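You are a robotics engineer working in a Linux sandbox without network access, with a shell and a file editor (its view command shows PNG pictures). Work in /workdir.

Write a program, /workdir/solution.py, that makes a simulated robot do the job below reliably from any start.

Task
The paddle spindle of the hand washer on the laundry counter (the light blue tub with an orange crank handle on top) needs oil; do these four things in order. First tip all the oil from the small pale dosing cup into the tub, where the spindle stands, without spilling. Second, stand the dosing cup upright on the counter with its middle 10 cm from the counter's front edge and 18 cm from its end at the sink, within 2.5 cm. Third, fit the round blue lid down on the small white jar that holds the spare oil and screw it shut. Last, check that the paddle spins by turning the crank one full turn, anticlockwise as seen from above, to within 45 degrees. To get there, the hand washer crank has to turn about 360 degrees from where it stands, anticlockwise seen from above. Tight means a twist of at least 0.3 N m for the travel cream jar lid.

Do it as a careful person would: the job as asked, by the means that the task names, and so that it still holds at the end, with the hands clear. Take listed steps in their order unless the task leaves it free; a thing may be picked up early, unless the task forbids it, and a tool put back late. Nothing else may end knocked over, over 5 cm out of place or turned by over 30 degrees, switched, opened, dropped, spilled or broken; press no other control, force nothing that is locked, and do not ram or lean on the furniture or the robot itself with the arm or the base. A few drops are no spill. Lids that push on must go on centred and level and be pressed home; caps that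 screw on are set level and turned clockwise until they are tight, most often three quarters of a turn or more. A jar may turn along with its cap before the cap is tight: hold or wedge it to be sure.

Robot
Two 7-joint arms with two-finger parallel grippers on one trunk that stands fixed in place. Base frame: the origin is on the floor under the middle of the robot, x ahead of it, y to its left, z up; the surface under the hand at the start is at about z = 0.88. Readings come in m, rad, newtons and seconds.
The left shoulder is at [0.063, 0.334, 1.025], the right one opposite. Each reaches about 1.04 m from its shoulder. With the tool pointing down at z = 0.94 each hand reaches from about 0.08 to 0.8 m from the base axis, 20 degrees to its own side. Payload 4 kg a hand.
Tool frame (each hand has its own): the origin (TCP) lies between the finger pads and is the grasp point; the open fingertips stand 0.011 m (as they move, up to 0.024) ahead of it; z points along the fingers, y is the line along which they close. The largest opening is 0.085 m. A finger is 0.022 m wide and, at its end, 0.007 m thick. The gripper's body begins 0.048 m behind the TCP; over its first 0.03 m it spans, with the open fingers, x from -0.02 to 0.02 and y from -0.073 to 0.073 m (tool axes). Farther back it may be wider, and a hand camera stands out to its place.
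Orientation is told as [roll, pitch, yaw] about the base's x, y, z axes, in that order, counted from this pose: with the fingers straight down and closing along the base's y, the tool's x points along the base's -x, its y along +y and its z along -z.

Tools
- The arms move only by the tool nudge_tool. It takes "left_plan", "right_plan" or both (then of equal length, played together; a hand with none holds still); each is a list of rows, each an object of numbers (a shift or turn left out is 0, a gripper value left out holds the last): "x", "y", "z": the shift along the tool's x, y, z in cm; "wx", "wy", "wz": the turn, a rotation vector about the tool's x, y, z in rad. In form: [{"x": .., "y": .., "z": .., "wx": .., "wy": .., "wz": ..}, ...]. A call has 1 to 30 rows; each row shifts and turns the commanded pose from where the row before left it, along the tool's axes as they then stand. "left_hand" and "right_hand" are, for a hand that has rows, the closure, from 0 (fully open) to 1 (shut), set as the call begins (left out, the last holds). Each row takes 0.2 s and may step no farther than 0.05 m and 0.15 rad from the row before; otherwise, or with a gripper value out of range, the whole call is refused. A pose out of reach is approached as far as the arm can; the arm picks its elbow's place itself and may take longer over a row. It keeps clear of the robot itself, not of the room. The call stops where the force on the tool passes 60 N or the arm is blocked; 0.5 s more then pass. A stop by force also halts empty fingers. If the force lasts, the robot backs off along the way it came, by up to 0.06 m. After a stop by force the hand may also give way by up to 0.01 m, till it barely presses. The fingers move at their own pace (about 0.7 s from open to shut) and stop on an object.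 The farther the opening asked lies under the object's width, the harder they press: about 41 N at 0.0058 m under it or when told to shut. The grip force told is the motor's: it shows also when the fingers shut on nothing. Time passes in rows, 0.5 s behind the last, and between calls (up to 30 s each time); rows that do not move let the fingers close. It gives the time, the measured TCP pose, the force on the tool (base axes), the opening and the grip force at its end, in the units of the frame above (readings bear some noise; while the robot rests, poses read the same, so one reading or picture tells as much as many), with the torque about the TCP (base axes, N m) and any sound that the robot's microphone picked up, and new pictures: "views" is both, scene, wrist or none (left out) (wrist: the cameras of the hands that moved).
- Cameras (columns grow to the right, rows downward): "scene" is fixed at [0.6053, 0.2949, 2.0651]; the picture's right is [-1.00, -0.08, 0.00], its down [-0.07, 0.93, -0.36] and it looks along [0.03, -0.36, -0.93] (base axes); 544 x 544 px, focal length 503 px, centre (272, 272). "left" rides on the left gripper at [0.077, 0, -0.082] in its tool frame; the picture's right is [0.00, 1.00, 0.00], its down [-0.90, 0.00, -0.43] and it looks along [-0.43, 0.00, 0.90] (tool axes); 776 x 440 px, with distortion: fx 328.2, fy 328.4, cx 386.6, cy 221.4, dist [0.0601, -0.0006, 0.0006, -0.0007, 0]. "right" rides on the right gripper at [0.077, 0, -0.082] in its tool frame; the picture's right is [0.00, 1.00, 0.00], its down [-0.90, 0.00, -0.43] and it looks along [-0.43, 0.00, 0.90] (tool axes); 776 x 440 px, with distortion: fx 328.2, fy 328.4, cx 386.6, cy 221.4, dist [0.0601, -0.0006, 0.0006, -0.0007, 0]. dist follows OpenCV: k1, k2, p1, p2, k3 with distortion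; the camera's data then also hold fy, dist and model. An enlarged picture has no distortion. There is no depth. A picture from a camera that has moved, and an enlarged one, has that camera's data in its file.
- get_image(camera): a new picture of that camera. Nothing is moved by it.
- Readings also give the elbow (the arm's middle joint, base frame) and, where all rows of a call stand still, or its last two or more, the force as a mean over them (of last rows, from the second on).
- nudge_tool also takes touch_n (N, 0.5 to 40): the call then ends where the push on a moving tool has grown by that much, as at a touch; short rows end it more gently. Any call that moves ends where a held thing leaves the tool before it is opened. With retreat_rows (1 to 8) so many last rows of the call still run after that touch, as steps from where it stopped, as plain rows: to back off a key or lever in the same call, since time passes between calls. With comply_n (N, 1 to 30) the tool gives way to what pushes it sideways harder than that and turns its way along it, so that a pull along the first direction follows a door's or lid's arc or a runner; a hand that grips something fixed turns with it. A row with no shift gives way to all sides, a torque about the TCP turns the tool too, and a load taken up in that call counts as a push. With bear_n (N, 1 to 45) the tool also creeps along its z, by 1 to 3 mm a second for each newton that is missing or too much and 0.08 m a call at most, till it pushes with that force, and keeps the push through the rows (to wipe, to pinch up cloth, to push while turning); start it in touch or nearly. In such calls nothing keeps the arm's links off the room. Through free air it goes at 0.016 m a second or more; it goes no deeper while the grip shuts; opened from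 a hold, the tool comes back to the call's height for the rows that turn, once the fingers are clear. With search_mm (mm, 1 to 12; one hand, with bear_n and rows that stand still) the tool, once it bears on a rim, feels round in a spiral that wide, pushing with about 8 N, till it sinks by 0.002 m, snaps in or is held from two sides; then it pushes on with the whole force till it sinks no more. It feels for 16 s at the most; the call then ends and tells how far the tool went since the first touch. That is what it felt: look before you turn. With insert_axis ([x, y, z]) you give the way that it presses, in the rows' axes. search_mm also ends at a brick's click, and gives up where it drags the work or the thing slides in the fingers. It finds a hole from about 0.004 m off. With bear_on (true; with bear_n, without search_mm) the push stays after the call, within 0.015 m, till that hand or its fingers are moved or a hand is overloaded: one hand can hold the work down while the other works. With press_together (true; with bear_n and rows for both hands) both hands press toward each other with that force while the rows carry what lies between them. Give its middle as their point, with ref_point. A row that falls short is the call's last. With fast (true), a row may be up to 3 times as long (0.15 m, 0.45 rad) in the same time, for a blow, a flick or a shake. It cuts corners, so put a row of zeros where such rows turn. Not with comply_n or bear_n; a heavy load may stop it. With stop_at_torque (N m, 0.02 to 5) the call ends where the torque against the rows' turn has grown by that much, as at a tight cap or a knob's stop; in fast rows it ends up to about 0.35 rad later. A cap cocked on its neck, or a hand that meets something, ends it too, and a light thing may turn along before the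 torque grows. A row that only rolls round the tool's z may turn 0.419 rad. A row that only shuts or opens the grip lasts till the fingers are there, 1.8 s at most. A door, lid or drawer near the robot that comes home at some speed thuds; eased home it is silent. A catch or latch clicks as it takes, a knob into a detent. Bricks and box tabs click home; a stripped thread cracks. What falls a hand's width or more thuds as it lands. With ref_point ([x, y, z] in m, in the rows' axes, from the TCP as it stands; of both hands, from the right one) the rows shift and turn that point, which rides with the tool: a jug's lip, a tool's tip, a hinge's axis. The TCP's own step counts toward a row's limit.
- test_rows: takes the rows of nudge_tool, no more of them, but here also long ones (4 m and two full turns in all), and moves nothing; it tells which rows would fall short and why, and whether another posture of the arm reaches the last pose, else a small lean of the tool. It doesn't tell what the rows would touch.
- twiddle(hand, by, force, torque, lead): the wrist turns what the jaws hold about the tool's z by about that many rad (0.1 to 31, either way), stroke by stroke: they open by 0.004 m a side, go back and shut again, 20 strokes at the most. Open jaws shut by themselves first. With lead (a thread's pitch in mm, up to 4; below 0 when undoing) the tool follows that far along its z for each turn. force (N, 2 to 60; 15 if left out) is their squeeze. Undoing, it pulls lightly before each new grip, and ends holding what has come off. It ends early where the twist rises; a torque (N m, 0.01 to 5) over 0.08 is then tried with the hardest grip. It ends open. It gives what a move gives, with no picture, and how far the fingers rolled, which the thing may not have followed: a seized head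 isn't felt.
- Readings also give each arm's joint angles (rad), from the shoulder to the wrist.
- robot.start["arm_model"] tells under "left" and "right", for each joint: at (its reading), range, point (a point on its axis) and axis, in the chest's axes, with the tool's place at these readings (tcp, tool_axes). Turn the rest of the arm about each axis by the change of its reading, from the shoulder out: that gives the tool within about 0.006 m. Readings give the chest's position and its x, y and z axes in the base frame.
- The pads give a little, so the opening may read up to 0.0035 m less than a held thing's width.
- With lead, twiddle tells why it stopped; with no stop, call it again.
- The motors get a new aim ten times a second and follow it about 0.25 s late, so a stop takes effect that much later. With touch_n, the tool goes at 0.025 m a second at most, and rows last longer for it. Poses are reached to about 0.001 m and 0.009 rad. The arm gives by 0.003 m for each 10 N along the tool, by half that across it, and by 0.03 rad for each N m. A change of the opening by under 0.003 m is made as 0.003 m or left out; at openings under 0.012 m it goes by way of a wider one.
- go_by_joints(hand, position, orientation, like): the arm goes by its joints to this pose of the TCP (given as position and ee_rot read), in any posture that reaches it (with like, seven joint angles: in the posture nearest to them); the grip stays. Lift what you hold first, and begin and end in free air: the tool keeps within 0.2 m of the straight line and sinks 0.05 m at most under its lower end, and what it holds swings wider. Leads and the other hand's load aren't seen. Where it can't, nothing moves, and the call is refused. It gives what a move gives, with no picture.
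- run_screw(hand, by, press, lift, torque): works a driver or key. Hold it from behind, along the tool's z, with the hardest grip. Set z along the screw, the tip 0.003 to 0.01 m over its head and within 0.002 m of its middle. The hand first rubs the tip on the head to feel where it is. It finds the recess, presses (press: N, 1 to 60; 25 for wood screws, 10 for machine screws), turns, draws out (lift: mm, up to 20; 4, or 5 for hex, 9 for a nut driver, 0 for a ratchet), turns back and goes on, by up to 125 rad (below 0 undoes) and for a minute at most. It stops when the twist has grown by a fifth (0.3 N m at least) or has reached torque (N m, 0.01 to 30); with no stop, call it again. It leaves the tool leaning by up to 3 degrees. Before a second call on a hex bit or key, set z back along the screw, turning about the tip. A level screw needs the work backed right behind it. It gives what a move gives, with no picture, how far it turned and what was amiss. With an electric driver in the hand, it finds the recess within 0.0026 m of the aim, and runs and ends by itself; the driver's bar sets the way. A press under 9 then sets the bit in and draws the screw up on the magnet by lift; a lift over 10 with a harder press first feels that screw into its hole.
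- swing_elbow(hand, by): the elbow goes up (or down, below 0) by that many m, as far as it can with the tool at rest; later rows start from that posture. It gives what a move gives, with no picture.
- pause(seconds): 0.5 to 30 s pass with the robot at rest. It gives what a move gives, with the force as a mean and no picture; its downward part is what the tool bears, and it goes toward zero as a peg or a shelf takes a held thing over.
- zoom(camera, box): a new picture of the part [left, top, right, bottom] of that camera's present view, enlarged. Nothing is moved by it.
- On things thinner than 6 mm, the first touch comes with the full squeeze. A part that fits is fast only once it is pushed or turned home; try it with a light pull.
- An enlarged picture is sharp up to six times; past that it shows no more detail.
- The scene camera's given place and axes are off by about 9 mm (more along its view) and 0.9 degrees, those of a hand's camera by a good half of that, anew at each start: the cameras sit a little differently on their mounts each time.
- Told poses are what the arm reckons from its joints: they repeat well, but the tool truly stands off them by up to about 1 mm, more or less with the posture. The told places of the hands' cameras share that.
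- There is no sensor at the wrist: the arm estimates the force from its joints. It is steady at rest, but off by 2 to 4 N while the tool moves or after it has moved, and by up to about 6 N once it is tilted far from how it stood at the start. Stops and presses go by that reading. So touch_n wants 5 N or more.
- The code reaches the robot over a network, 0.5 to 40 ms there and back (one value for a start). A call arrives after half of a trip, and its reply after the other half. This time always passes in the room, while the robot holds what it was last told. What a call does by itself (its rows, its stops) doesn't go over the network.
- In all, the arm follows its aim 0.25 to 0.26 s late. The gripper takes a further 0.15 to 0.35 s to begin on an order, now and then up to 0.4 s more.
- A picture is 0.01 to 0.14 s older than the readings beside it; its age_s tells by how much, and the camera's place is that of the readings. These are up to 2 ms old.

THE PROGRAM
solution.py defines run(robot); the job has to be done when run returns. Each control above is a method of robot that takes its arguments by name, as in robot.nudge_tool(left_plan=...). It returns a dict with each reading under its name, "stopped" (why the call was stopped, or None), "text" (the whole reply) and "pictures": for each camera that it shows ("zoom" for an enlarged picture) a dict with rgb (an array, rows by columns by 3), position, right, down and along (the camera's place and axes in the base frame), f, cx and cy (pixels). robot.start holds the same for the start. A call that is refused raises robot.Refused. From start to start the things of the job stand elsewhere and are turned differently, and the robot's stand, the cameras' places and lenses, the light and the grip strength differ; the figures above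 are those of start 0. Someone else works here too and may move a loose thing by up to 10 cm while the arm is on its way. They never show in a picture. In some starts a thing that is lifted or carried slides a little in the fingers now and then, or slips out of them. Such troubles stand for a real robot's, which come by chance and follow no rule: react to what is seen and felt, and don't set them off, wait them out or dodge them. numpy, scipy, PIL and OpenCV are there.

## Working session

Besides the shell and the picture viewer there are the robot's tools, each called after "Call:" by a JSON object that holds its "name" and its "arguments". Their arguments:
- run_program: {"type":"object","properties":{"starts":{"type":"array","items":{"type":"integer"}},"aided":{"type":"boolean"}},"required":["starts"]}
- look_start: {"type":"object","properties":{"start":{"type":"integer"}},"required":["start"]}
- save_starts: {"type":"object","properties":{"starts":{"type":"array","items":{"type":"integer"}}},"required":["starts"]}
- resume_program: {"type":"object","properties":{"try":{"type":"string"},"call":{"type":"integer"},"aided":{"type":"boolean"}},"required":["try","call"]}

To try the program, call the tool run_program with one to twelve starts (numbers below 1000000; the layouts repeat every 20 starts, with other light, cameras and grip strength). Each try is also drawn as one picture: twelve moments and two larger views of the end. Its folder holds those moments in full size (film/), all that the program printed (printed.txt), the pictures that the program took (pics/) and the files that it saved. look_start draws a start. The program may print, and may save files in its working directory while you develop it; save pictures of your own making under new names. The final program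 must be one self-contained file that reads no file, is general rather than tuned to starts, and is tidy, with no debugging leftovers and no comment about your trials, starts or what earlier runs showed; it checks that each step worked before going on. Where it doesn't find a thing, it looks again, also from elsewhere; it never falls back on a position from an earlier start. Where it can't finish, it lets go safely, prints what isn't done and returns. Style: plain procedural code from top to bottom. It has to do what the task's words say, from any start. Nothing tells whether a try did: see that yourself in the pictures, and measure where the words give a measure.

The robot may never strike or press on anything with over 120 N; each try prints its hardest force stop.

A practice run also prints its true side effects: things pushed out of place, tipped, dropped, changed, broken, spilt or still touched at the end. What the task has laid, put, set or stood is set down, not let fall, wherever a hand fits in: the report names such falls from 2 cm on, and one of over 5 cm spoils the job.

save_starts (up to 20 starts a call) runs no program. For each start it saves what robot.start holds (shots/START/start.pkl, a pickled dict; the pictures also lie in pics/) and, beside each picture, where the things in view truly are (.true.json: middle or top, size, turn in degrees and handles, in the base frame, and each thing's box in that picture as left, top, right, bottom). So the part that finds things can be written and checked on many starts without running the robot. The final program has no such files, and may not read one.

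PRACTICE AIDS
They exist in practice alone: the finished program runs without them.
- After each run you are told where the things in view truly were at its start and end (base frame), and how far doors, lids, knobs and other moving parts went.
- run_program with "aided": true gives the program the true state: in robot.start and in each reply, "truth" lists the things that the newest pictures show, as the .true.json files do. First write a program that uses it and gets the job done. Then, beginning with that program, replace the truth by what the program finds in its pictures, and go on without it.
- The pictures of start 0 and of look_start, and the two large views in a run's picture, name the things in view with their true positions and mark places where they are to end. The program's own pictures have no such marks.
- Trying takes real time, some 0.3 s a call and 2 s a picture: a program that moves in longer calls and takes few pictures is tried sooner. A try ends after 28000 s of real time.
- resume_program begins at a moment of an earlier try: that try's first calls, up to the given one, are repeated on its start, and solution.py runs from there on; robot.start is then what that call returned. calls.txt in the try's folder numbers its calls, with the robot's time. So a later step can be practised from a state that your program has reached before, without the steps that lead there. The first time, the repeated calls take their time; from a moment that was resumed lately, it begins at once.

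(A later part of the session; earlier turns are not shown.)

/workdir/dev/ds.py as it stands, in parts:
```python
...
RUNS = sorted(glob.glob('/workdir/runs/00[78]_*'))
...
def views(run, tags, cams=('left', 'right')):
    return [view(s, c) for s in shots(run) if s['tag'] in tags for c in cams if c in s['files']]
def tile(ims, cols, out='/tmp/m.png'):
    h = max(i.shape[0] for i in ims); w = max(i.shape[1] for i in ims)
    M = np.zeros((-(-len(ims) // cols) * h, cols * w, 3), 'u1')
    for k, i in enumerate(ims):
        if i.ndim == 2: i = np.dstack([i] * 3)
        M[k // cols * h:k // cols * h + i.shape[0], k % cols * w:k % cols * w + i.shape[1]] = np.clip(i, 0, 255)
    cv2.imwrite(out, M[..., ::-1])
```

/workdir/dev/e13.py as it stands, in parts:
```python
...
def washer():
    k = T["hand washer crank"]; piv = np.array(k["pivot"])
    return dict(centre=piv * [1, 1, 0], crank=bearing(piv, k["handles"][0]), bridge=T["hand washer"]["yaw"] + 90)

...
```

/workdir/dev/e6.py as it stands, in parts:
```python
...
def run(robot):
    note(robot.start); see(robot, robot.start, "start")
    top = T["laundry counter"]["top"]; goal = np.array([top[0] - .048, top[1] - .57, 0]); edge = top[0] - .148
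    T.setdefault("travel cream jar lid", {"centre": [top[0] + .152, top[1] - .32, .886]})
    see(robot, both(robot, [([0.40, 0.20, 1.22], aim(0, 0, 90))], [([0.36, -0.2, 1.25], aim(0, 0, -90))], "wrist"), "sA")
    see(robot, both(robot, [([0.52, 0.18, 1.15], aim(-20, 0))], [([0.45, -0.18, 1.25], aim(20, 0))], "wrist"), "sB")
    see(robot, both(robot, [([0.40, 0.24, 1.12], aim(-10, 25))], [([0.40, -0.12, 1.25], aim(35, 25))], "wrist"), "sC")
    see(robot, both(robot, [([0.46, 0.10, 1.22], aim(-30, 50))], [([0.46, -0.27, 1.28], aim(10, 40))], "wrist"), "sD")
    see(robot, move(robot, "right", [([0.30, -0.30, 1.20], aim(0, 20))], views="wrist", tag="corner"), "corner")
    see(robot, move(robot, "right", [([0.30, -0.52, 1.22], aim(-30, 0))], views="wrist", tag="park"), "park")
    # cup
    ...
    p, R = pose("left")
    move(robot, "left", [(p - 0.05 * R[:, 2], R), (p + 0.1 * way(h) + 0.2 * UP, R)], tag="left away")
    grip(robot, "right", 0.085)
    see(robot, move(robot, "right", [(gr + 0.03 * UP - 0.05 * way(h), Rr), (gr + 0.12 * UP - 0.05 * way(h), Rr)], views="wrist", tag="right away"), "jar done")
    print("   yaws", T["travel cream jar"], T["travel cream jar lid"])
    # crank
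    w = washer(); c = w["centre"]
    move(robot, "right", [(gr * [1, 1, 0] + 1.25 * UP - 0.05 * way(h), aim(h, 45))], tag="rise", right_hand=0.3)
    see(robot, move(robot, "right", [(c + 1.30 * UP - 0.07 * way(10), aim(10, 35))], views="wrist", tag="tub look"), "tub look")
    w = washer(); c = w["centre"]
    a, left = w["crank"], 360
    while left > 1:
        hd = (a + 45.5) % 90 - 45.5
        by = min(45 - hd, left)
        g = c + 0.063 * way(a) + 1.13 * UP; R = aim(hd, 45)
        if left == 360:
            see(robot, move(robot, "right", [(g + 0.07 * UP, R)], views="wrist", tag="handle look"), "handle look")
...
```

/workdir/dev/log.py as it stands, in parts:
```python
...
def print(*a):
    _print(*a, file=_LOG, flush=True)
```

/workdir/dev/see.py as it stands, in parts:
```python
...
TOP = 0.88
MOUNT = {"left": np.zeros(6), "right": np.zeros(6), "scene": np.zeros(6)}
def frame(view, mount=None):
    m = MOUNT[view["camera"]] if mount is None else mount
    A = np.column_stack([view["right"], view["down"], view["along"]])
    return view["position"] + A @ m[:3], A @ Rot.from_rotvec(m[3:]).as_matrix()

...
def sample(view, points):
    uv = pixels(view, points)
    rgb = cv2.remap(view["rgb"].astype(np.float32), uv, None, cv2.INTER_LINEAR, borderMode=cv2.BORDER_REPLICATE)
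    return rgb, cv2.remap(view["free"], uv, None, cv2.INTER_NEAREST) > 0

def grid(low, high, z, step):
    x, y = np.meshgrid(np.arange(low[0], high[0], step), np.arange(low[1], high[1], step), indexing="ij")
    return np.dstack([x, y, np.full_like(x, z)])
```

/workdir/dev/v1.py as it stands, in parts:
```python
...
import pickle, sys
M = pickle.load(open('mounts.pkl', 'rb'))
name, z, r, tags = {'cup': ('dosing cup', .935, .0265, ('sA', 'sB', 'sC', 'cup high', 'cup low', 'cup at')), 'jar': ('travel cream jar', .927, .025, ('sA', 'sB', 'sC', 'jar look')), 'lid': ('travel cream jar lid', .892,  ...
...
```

View /tmp/m1.png

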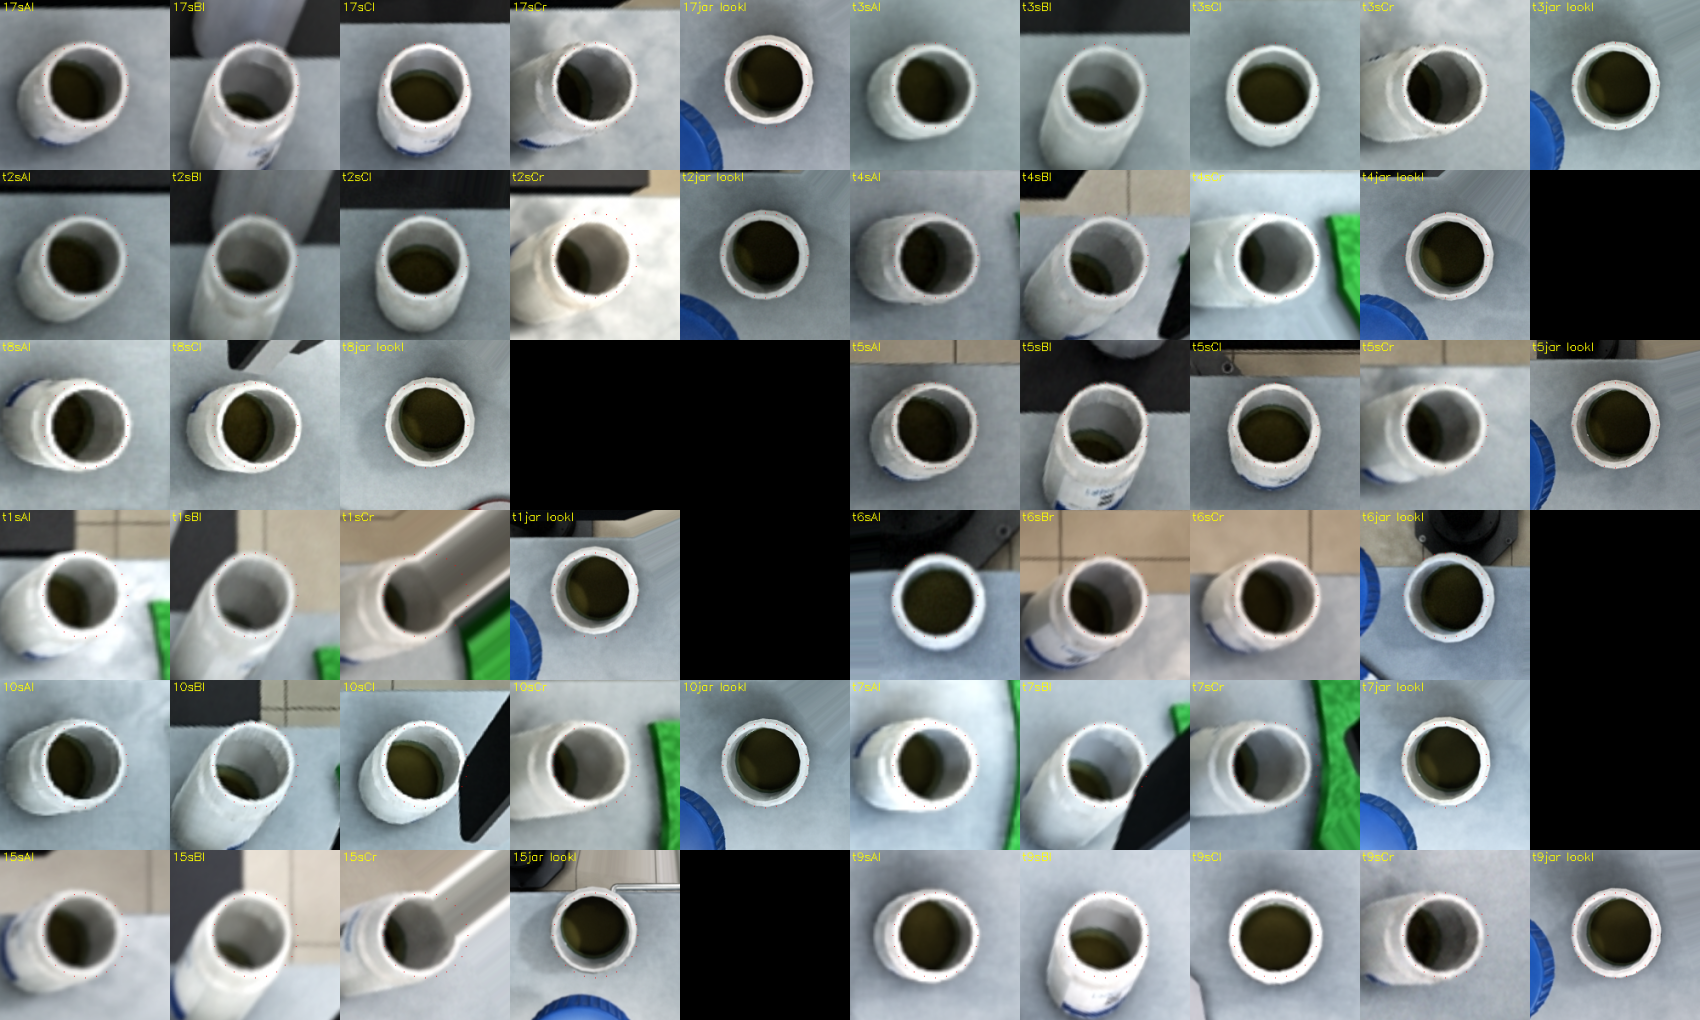

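View /tmp/m.png

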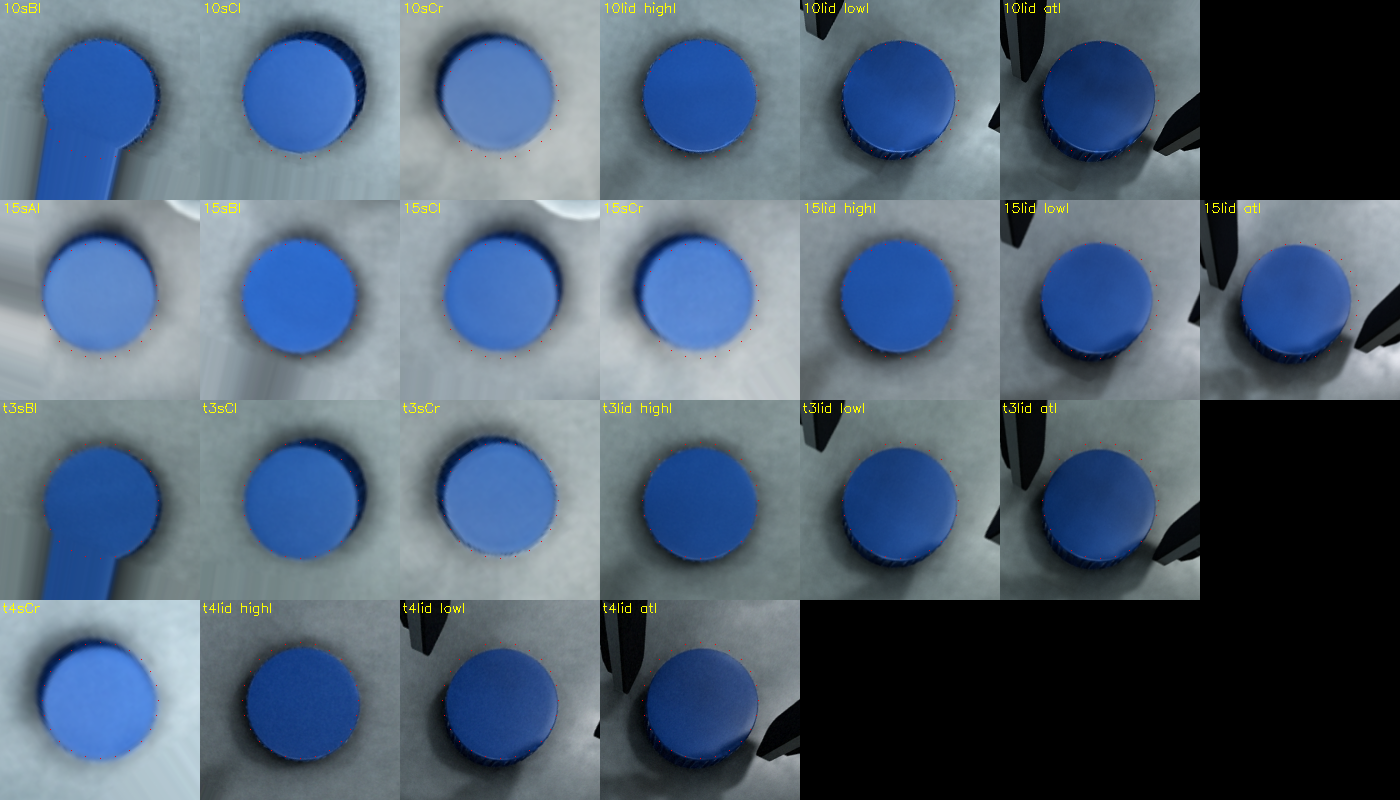

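```bash
cd /workdir/dev; cat > v2.py <<'EOF'
from ds import *
import pickle, sys, warnings
warnings.simplefilter('ignore')
M = pickle.load(open('mounts.pkl', 'rb'))
ims = []
for run in RUNS[3:9]:
    MOUNT.update(M[run, 1])
    G = grid((0.12, -0.55), (0.6, 0.0), TOP, 0.002)
    A, E = [], []
    for v in views(run, ('start', 'sA', 'sB', 'sC', 'sD', 'corner', 'park')):
        rgb, ok = sample(v, G)
        L = np.log(cv2.GaussianBlur(rgb, (0, 0), 0.8) + 15)
        gx, gy = np.gradient(L, axis=(0, 1))
        f = ((gx + 1j * gy) ** 2).sum(2) / ((gx ** 2 + gy ** 2).sum(2) + 3 * 0.02 ** 2)
        A.append(np.where(ok[..., None], rgb, np.nan)); E.append(np.where(ok, f.real, np.nan))
    top = v['truth']['laundry counter']['top']
    a = np.nan_to_num(np.nanmedian(A, 0)); e = np.nan_to_num(np.nanmedian(E, 0))
    e = np.dstack([e.clip(0) * 255, e * 0, (-e).clip(0) * 255]) + np.abs(e)[..., None] * [0, 150, 0]
    for im in (a, e):
        im[int((top[0] - .148 - .12) / .002), ::10] = 255, 255, 255; im[::10, int((top[1] - .75 + .55) / .002)] = 255
    ims += [a, e]
tile(ims, 6); 
ims = []
for run in RUNS[3:7]:
    MOUNT.update(M[run, 1])
    vs = views(run, ('start', 'sA', 'sB', 'sC', 'sD', 'tub look'))
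    c = np.array(vs[0]['truth'].get('hand washer crank', vs[-1]['truth']['hand washer crank'])['pivot'])
    row = []
    for v in vs:
        G = grid(c[:2] - .16, c[:2] + .1599, 1.045, 0.0016)
        rgb, ok = sample(v, G)
        if ok.mean() < .4: continue
        im = (rgb * ok[..., None]).astype('u1')
        for a in np.arange(0, 6.28, 0.1309):
            im[int(round(100 + .125 / .0016 * np.cos(a))), int(round(100 + .125 / .0016 * np.sin(a)))] = (255, 0, 0)
        cv2.putText(im, run[-2:] + v['tag'] + v['camera'][0], (2, 12), 0, 0.45, (255, 255, 0)); row.append(im)
    row = row[-8:]; ims += row + [row[0] * 0] * (8 - len(row))
tile(ims, 8, '/tmp/m1.png')
EOF
python v2.py
```

```text
(no output)
```

View /tmp/m.png

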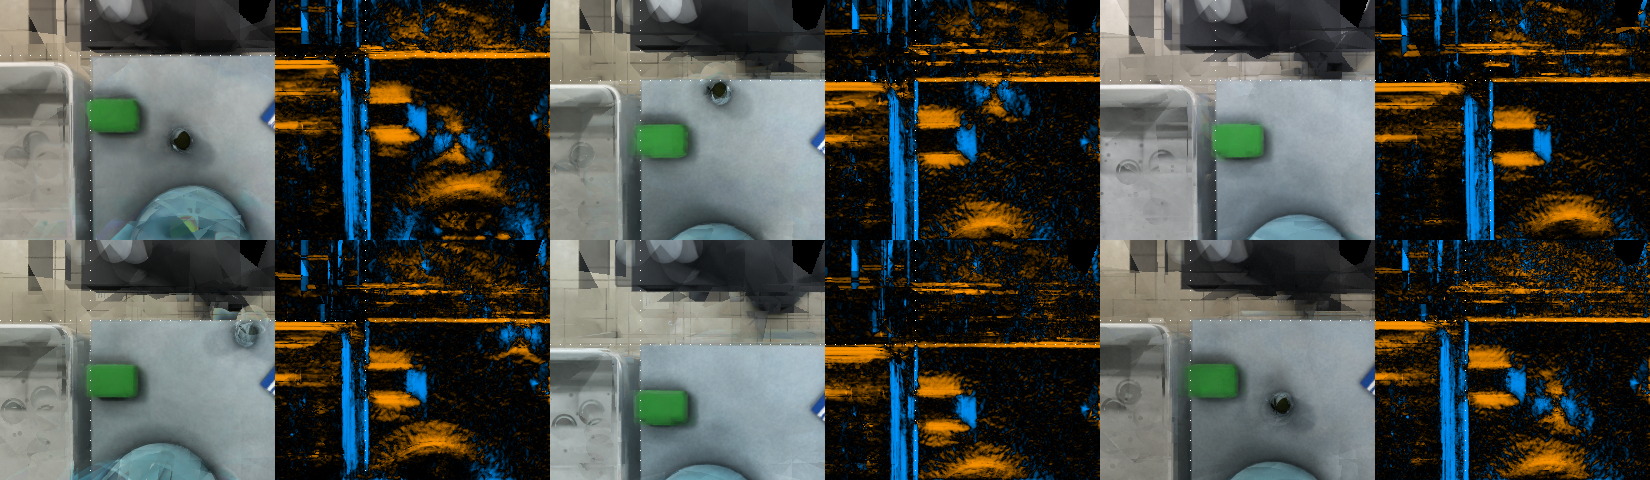

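View /tmp/m1.png

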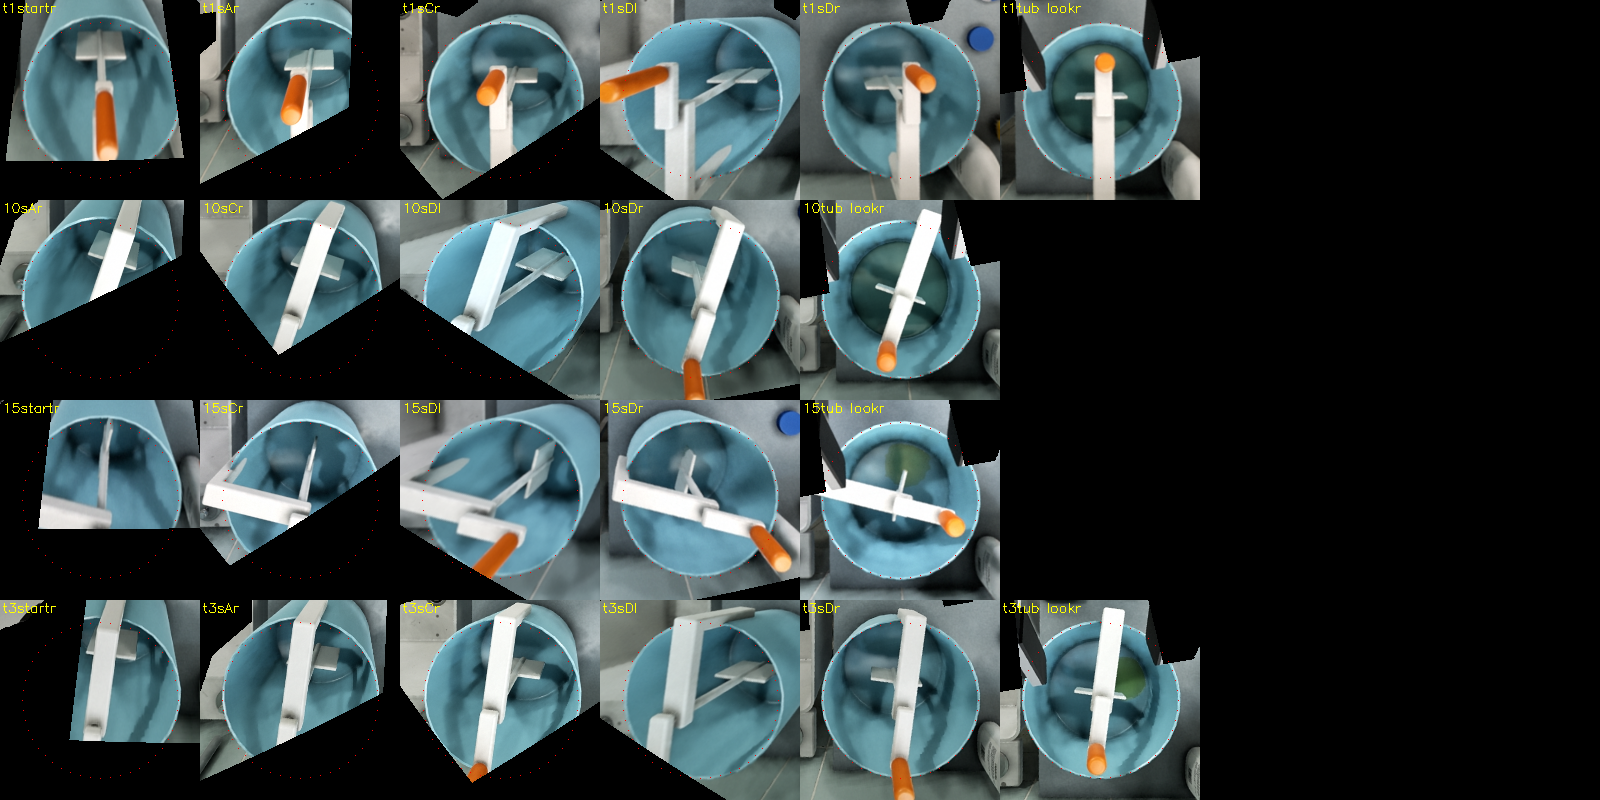

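```bash
cd /workdir/dev; cat >> see.py <<'EOF'

ANGLES = np.linspace(0, 2 * np.pi, 90, endpoint=False)
RING = np.column_stack([np.cos(ANGLES), np.sin(ANGLES), 0 * ANGLES])

def shade(kind, rgb):
    if kind == "lid":
        return 2 * (rgb[..., 2] - rgb[..., 0]) / 255
    return np.log(rgb.mean(-1) + 20)

def fit_ring(view, kind, centre, radius):
    centre = np.array(centre, float)
    for reach in (0.004, 0.0025, 0.0015):
        off = np.arange(-reach - 0.001, reach + 0.0011, 0.0002)
        rgb, seen = sample(view, centre + (radius + off)[:, None] * RING[:, None])
        fall = -np.gradient(cv2.GaussianBlur(shade(kind, rgb), (9, 1), 1.5), axis=1)[:, 5:-5] / 0.2
        d, clear = off[5:-5][fall.argmax(1)], seen.all(1) * fall.max(1).clip(0, 0.1) * 10
        A, x = np.column_stack([RING[:, :2], np.ones(90)]), np.zeros(3)
        for scale in (0.003, 0.002, 0.001, 0.0007, 0.0005, 0.0005):
            w = clear / (1 + ((d - A @ x) / scale) ** 2) ** 2
            x = np.linalg.solve(A.T @ (A * w[:, None]) + 0.01 * np.eye(3), A.T @ (w * d))
        centre[:2] += x[:2]
        radius += x[2]
    return centre, radius, w.mean()
EOF
cat > v3.py <<'EOF'
from ds import *
import pickle, sys
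np.set_printoptions(precision=1, suppress=True, linewidth=200)
M = pickle.load(open('mounts.pkl', 'rb'))
for kind, name, z, r, tags in (('cup', 'dosing cup', .935, .0275, ('cup high', 'cup low', 'cup at', 'cup set', 'cup check')), ('jar', 'travel cream jar', .927, .026, ('jar look',)), ('lid', 'travel cream jar lid', .892, .029, ('lid high', 'lid low', 'lid at'))):
    print(kind)
    for run in RUNS:
        MOUNT.update(M[run, 1]); s = ''
        for v in views(run, tags)[:5]:
            c = np.array(v['truth'][name]['centre']); c[2] = z
            p, rr, q = fit_ring(v, kind, c, r)
            s += ' | %5.1f %5.1f r%5.1f q%.2f' % (*(p - c)[:2] * 1000, rr * 1000, q)
        print(run[-2:], s)
print('held lid: tool xyz of the top centre, measured vs truth')
for run in RUNS:
    MOUNT.update(M[run, 1]); s = ''
    for v in views(run, ('lid lift', 'jar look', 'over jar'))[:3]:
        p, e, w = v['hands']['left']; R = Rot.from_euler('xyz', e).as_matrix() @ np.diag([-1, 1, -1.]); p = np.array(p)
        c, rr, q = fit_ring(v, 'lid', p + R @ [0, 0, .0105], .0283)
        cam = frame(v)[0]; c2 = cam + (c - cam) * .0283 / rr
        t = np.array(v['truth']['travel cream jar lid']['centre']) + [0, 0, .006]
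        s += f' | {R.T @ (c - p) * 1000} {R.T @ (c2 - p) * 1000} q{q:.2f} T{R.T @ (t - p) * 1000}'
    print(run[-2:], s)
EOF
python v3.py; python - <<'EOF'
import pickle
for s in range(0,20,3):
    d=pickle.load(open(f'/workdir/shots/{s}/start.pkl','rb')); print(d['left_position'], d['left_ee_rot'], d['right_position'], d['right_ee_rot'])
print({k:(type(v).__name__) for k,v in d['pictures']['left'].items()}, d['pictures']['left']['rgb'].dtype)
EOF
```

```text
cup
17  |   0.1   0.2 r 27.9 q0.91 |   0.2  -0.3 r 27.6 q0.82 |   0.3  -0.4 r 27.6 q0.52 |   0.7  -1.0 r 27.8 q0.93
t2  |   1.3  -1.5 r 28.1 q0.91 |   1.7  -1.6 r 27.9 q0.85 |   1.6  -1.1 r 27.7 q0.30 |   2.2  -1.9 r 28.0 q0.93
t8  |   3.4   2.0 r 28.1 q0.79 |   3.5   2.1 r 28.2 q0.79 |   2.1   1.8 r 29.1 q0.31 |   0.0  -0.3 r 25.8 q0.18
t1  |  -1.1  -1.7 r 27.9 q0.71 |  -1.5  -2.5 r 27.9 q0.60 |  -1.0  -1.6 r 27.7 q0.32 |  -1.2  -2.0 r 27.9 q0.69 |  -1.5  -2.3 r 28.2 q0.74
10  |  -2.3  -0.5 r 27.8 q0.72 |  -2.2  -0.5 r 27.6 q0.61 |  -2.0  -0.1 r 27.4 q0.31 |  -1.3  -0.5 r 27.8 q0.68 |  -1.4  -0.8 r 27.9 q0.71
15  |  -1.4  -1.4 r 28.0 q0.90 |  -1.7  -0.9 r 27.8 q0.84 |  -1.8  -0.7 r 27.4 q0.31 |  -0.2  -5.4 r 29.7 q0.63 |  -0.9  -6.2 r 29.3 q0.67
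t3  |   2.0  -1.1 r 28.0 q0.83 |   1.4  -0.5 r 27.9 q0.87 |   2.2  -0.6 r 27.7 q0.47 |   2.5  -1.0 r 27.9 q0.93 |   2.1  -1.6 r 28.1 q0.84
t4  |   1.6   0.8 r 28.0 q0.77 |   1.2   0.7 r 27.8 q0.75 |   1.4   1.1 r 27.7 q0.41 |   1.2   1.2 r 27.9 q0.82 |   1.2   0.9 r 28.0 q0.89
t5  |   1.2  -0.4 r 27.9 q0.89 |   1.1  -0.4 r 27.7 q0.75 |   1.1  -0.3 r 27.8 q0.52 |   1.1  -0.6 r 27.9 q0.92 |   0.9  -0.8 r 28.0 q0.88
t6  |   2.2   0.8 r 28.2 q0.92 |   2.2   0.7 r 28.1 q0.93 |   2.5   0.6 r 28.1 q0.73 |   1.8   0.6 r 28.2 q0.92 |   2.3   1.2 r 28.3 q0.89
t7  |  -0.6  -0.7 r 28.0 q0.90 |  -0.6  -0.9 r 27.8 q0.90 |  -0.6  -0.3 r 27.8 q0.75 |  -0.9  -1.3 r 27.9 q0.91 |  -0.9  -1.6 r 28.1 q0.88
t9  |   3.1  -0.0 r 28.3 q0.73 |   3.1  -0.3 r 28.2 q0.67 |   2.3  -1.1 r 28.3 q0.36 |   1.7  -2.0 r 28.1 q0.18 |  -1.1  -0.8 r 26.3 q0.20
jar
17  |  -3.4   1.9 r 26.1 q0.85
t2  |  -0.4  -0.6 r 26.3 q0.85
t8  |  -1.9   2.6 r 26.4 q0.76
t1  |  -3.0  -0.4 r 25.7 q0.87
10  |  -1.6  -0.1 r 25.8 q0.84
15  |  -3.5  -0.8 r 25.1 q0.67
t3  |   0.2   0.2 r 26.0 q0.88
t4  |   0.5   2.4 r 25.9 q0.89
t5  |  -0.6   0.1 r 26.0 q0.89
t6  |   1.2   2.3 r 26.5 q0.81
t7  |  -2.4   0.3 r 26.1 q0.74
t9  |  -1.5   0.5 r 26.3 q0.89
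lid
17  |  -0.3   0.7 r 28.1 q0.92 |   0.4   0.4 r 27.9 q0.85
t2  |   1.9  -1.7 r 28.4 q0.92 |   2.3  -1.5 r 28.0 q0.88
t8  |   0.4   1.5 r 28.4 q0.92 |   0.2   1.8 r 28.7 q0.86
t1  |  -1.5  -0.7 r 28.2 q0.91 |   0.5  -1.1 r 28.0 q0.86 |   0.5  -1.3 r 27.6 q0.85
10  |  -2.1  -0.5 r 28.3 q0.91 |  -1.7  -0.6 r 28.1 q0.90 |  -1.6  -0.7 r 28.0 q0.85
15  |  -2.0  -1.5 r 28.1 q0.92 |  -0.9  -1.8 r 27.8 q0.90 |  -0.3  -2.1 r 27.5 q0.88
t3  |   2.0  -0.1 r 28.2 q0.91 |   2.0  -0.1 r 28.3 q0.87 |   2.6  -0.4 r 28.0 q0.89
t4  |   1.8   1.4 r 28.2 q0.93 |   2.2   0.8 r 28.0 q0.89 |   2.1   1.0 r 27.9 q0.78
t5  |   1.3  -0.3 r 28.3 q0.90 |   1.3  -0.4 r 28.2 q0.88 |   1.6  -0.5 r 28.2 q0.86
t6  |   2.6   1.9 r 28.4 q0.91 |   2.7   1.6 r 28.4 q0.86 |   2.4   1.7 r 28.3 q0.85
t7  |  -0.4  -0.8 r 28.4 q0.89 |  -0.0  -0.3 r 28.2 q0.85 |   0.2  -0.8 r 28.1 q0.83
t9  |   0.2   0.3 r 28.6 q0.90 |  -0.3  -0.2 r 28.4 q0.87 |  -0.7   0.0 r 28.5 q0.85
held lid: tool xyz of the top centre, measured vs truth
17  | [ 0.8  0.8 10.5] [-1.1  0.8 13. ] q0.55 T[-0.   0.6 10.6] | [ 2.3 -1.9 10.5] [ 0.5 -1.8 12.9] q0.73 T[-1.5 -0.2 10.3] | [ 2.  -1.9 10.5] [ 0.1 -1.9 12.8] q0.70 T[-0.9 -0.7 10.2]
t2  | [ 3.7  0.6 10.5] [ 2.3  0.6 12.2] q0.49 T[ 0.1  0.2 10.5] | [-0.3 -0.6 10.5] [-1.3 -0.5 11.7] q0.64 T[ 0.1  0.4 11.2] | [ 0.  -0.4 10.5] [-1.  -0.4 11.7] q0.69 T[ 0.4  0.  10.4]
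t8  | [ 1.3 -1.9 10.5] [ 1.7 -1.9 10.1] q0.68 T[ 1.4 -0.5 10.1] | [-2.5 -1.7 10.5] [-1.5 -1.6  9.3] q0.07 T[-135.5  -63.   113.2] | [-0.1  0.4 10.5] [ 0.2  0.4 10.2] q0.07 T[-181.3  -63.    64.7]
t1  | [ 1.3  0.9 10.5] [-0.2  0.9 12.2] q0.56 T[-0.  -0.3 10.3] | [ 0.3 -2.5 10.5] [-0.3 -2.5 11.2] q0.73 T[0.3 0.  9.7] | [ 0.2 -2.3 10.5] [-0.6 -2.2 11.3] q0.76 T[ 0.6 -0.5  9.6]
10  | [-1.3  1.3 10.5] [-1.6  1.3 10.9] q0.57 T[-0.  -0.2 10.2] | [ 0.2 -1.  10.5] [-0.  -1.  10.7] q0.69 T[ 0.2  0.3 10.1] | [ 0.6 -1.1 10.5] [ 0.1 -1.1 11. ] q0.73 T[ 0.3 -0.1  9.6]
15  | [ 1.2  1.4 10.5] [-1.1  1.4 13.2] q0.64 T[ 0.6 -1.1 11.3] | [ 5.3 -1.2 10.5] [ 1.7 -1.1 14.9] q0.77 T[ 0.7 -0.1 12.7] | [ 4.9 -1.7 10.5] [ 1.4 -1.6 14.7] q0.73 T[ 0.6 -0.1 12.9]
t3  | [ 2.3 -0.7 10.5] [ 2.2 -0.7 10.6] q0.59 T[ 0.5  0.3 10.2] | [-0.9  0.5 10.5] [-0.7  0.5 10.3] q0.54 T[ 0.2 -0.7  9.6] | [-0.7  0.4 10.5] [-1.   0.4 10.9] q0.71 T[ 0.3 -0.8  9.5]
t4  | [ 1.7 -2.2 10.5] [ 0.9 -2.3 11.5] q0.63 T[ 0.1 -0.2 10.4] | [ 0.4  1.7 10.5] [ 0.1  1.7 10.9] q0.66 T[ 0.1  0.3 10.5] | [ 0.5  1.6 10.5] [ 0.4  1.6 10.6] q0.62 T[0.3 0.2 9.4]
t5  | [ 2.4 -0.3 10.5] [ 2.4 -0.3 10.5] q0.70 T[ 0.3  0.  10.2] | [-0.6 -0.3 10.5] [-0.8 -0.3 10.8] q0.65 T[-0.4 -0.1  9.8] | [-0.3 -0.7 10.5] [-0.7 -0.7 11. ] q0.69 T[ 0.4  0.6 10.4]
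t6  | [ 1.9 -2.4 10.5] [ 2.3 -2.5 10. ] q0.58 T[ 0.1 -0.3 10.3] | [ 1.8  1.  10.5] [ 1.9  1.  10.4] q0.61 T[ 1.3 -0.4 10.3] | [ 1.6  0.7 10.5] [2.1 0.7 9.9] q0.59 T[0.6 0.1 9.9]
t7  | [ 1.3  0.7 10.5] [ 0.3  0.7 11.8] q0.67 T[ 0.2  0.1 10.6] | [ 1.  -1.4 10.5] [ 0.2 -1.4 11.6] q0.77 T[-0.3  0.1 11.6] | [ 1.1 -1.7 10.5] [-0.3 -1.8 12.3] q0.77 T[-0.6 -0.2 10.8]
t9  | [-1.3  0.3 10.5] [-0.7  0.3  9.7] q0.67 T[-1.1  0.5 10.4] | [-0.3 -2.1 10.5] [ 0.  -2.1 10.1] q0.69 T[ 0.3 -0.7 10.7] | [-0.2 -2.1 10.5] [ 0.4 -2.1  9.8] q0.67 T[ 0.5 -1.  10.1]
[0.3676, 0.0777, 1.2514] [-0.003, 0.0, 0.002] [0.3165, -0.2035, 1.2509] [0.0, 0.0, 0.0]
[0.3548, 0.1253, 1.2509] [0.0, 0.0, 0.0] [0.3454, -0.1488, 1.2516] [0.002, -0.002, 0.0]
[0.3627, 0.1002, 1.2515] [0.0, -0.002, 0.0] [0.3317, -0.1777, 1.2509] [0.0, 0.0, 0.0]
[0.3539, 0.1291, 1.2515] [0.0, -0.002, 0.0] [0.3162, -0.2044, 1.2513] [0.0, 0.0, 0.0]
[0.338, 0.1652, 1.2509] [0.0, 0.0, 0.002] [0.3659, -0.0871, 1.2508] [0.0, 0.0, 0.002]
[0.2998, 0.2261, 1.2508] [-0.002, 0.0, 0.0] [0.354, -0.127, 1.2509] [0.0, 0.0, 0.0]
[0.3444, 0.1508, 1.2513] [0.0, 0.0, 0.0] [0.3472, -0.143, 1.2516] [0.002, 0.0, 0.0]
{'position': 'ndarray', 'right': 'ndarray', 'down': 'ndarray', 'along': 'ndarray', 'f': 'float', 'cx': 'float', 'cy': 'float', 'fy': 'float', 'dist': 'ndarray', 'model': 'str', 'age_s': 'float', 'rgb': 'ndarray'} uint8
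```

```bash
cd /workdir/dev; cat > v4.py <<'EOF'
from ds import *
np.set_printoptions(precision=2, suppress=True, linewidth=200)
for run in (RUNS[0], RUNS[7]):
    for v in views(run, ('start','sA','sB','sC','sD','cup high','cup at','pour1','lid at','lid lift', 'jar look', 'over jar'), ('left',)):
        p, e, w = v['hands']['left']; R = Rot.from_euler('xyz', e).as_matrix() @ np.diag([-1, 1, -1.]); p = np.array(p)
        A = np.column_stack([v['right'], v['down'], v['along']])
        print(run[-2:], v['tag'].ljust(9), R.T @ (v['position'] - p) * 1000, Rot.from_matrix(R.T @ A).as_euler('xyz', degrees=True), np.round(np.degrees(e)), v['age_s'])
EOF
python v4.py
```

```text
17 start     [ 78.5   -0.48 -81.5 ] [-25.52  -0.03  90.02] [0. 0. 0.] 0.018
17 sA        [ 77.48   1.64 -81.22] [-25.52  -0.09  90.01] [ 0.  0. 90.] 0.04
17 sB        [ 75.63   1.17 -81.58] [-25.47  -0.02  90.04] [ -0.   0. 160.] 0.037
17 sC        [ 75.39   0.77 -81.85] [-25.48   0.03  90.04] [  0.  25. 170.] 0.037
17 sD        [ 76.02   1.3  -82.05] [-25.53  -0.06  90.01] [  0.  50. 150.] 0.036
17 cup high  [ 76.3    1.69 -82.13] [-25.49  -0.01  90.05] [ -0.  55. 133.] 0.032
17 cup at    [ 76.35   1.71 -81.88] [-25.47   0.    90.03] [ -0.  55. 133.] 0.027
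17 pour1     [ 78.14   0.89 -81.97] [-25.45   0.06  90.02] [-70.  20.  51.] 0.033
17 lid lift  [ 75.87   1.35 -81.2 ] [-25.49  -0.03  89.96] [  0.   0. 149.] 0.038
17 jar look  [ 77.32  -1.75 -81.4 ] [-25.4    0.05  89.94] [  0.   0. -54.] 0.05
17 over jar  [ 77.36  -1.54 -81.35] [-25.54   0.03  90.09] [  0.   0. -53.] 0.02
t4 start     [ 75.7   1.5 -81.4] [-25.59   0.01  90.05] [0. 0. 0.] 0.051
t4 sA        [ 75.74  -0.99 -81.25] [-25.47  -0.12  90.04] [ 0. -0. 90.] 0.02
t4 sB        [ 77.55  -1.71 -81.05] [-25.44  -0.07  90.02] [  0.   0. 160.] 0.041
t4 sC        [ 77.47  -1.71 -80.79] [-25.35  -0.05  89.98] [  0.  25. 170.] 0.037
t4 sD        [ 76.95  -1.9  -81.43] [-25.39  -0.02  90.04] [  0.  50. 150.] 0.021
t4 cup high  [ 76.46  -1.63 -82.4 ] [-25.48  -0.09  90.03] [ -0.  55. 111.] 0.02
t4 cup at    [ 76.27  -1.45 -81.92] [-25.54  -0.09  90.08] [  1.  55. 111.] 0.038
t4 pour1     [ 78.62  -1.06 -81.23] [-25.47   0.09  90.05] [  70.   21. -133.] 0.038
t4 lid at    [ 77.01  -1.74 -81.3 ] [-25.44  -0.04  90.05] [ -0.   0. 155.] 0.022
t4 lid lift  [ 77.36  -2.02 -81.25] [-25.4   -0.04  90.01] [ -0.  -0. 154.] 0.044
t4 jar look  [ 76.6    1.57 -81.03] [-25.53   0.16  89.98] [ -0.  -0. -38.] 0.05
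t4 over jar  [ 76.87   1.63 -81.36] [-25.54   0.11  89.95] [ -0.   0. -38.] 0.038
```

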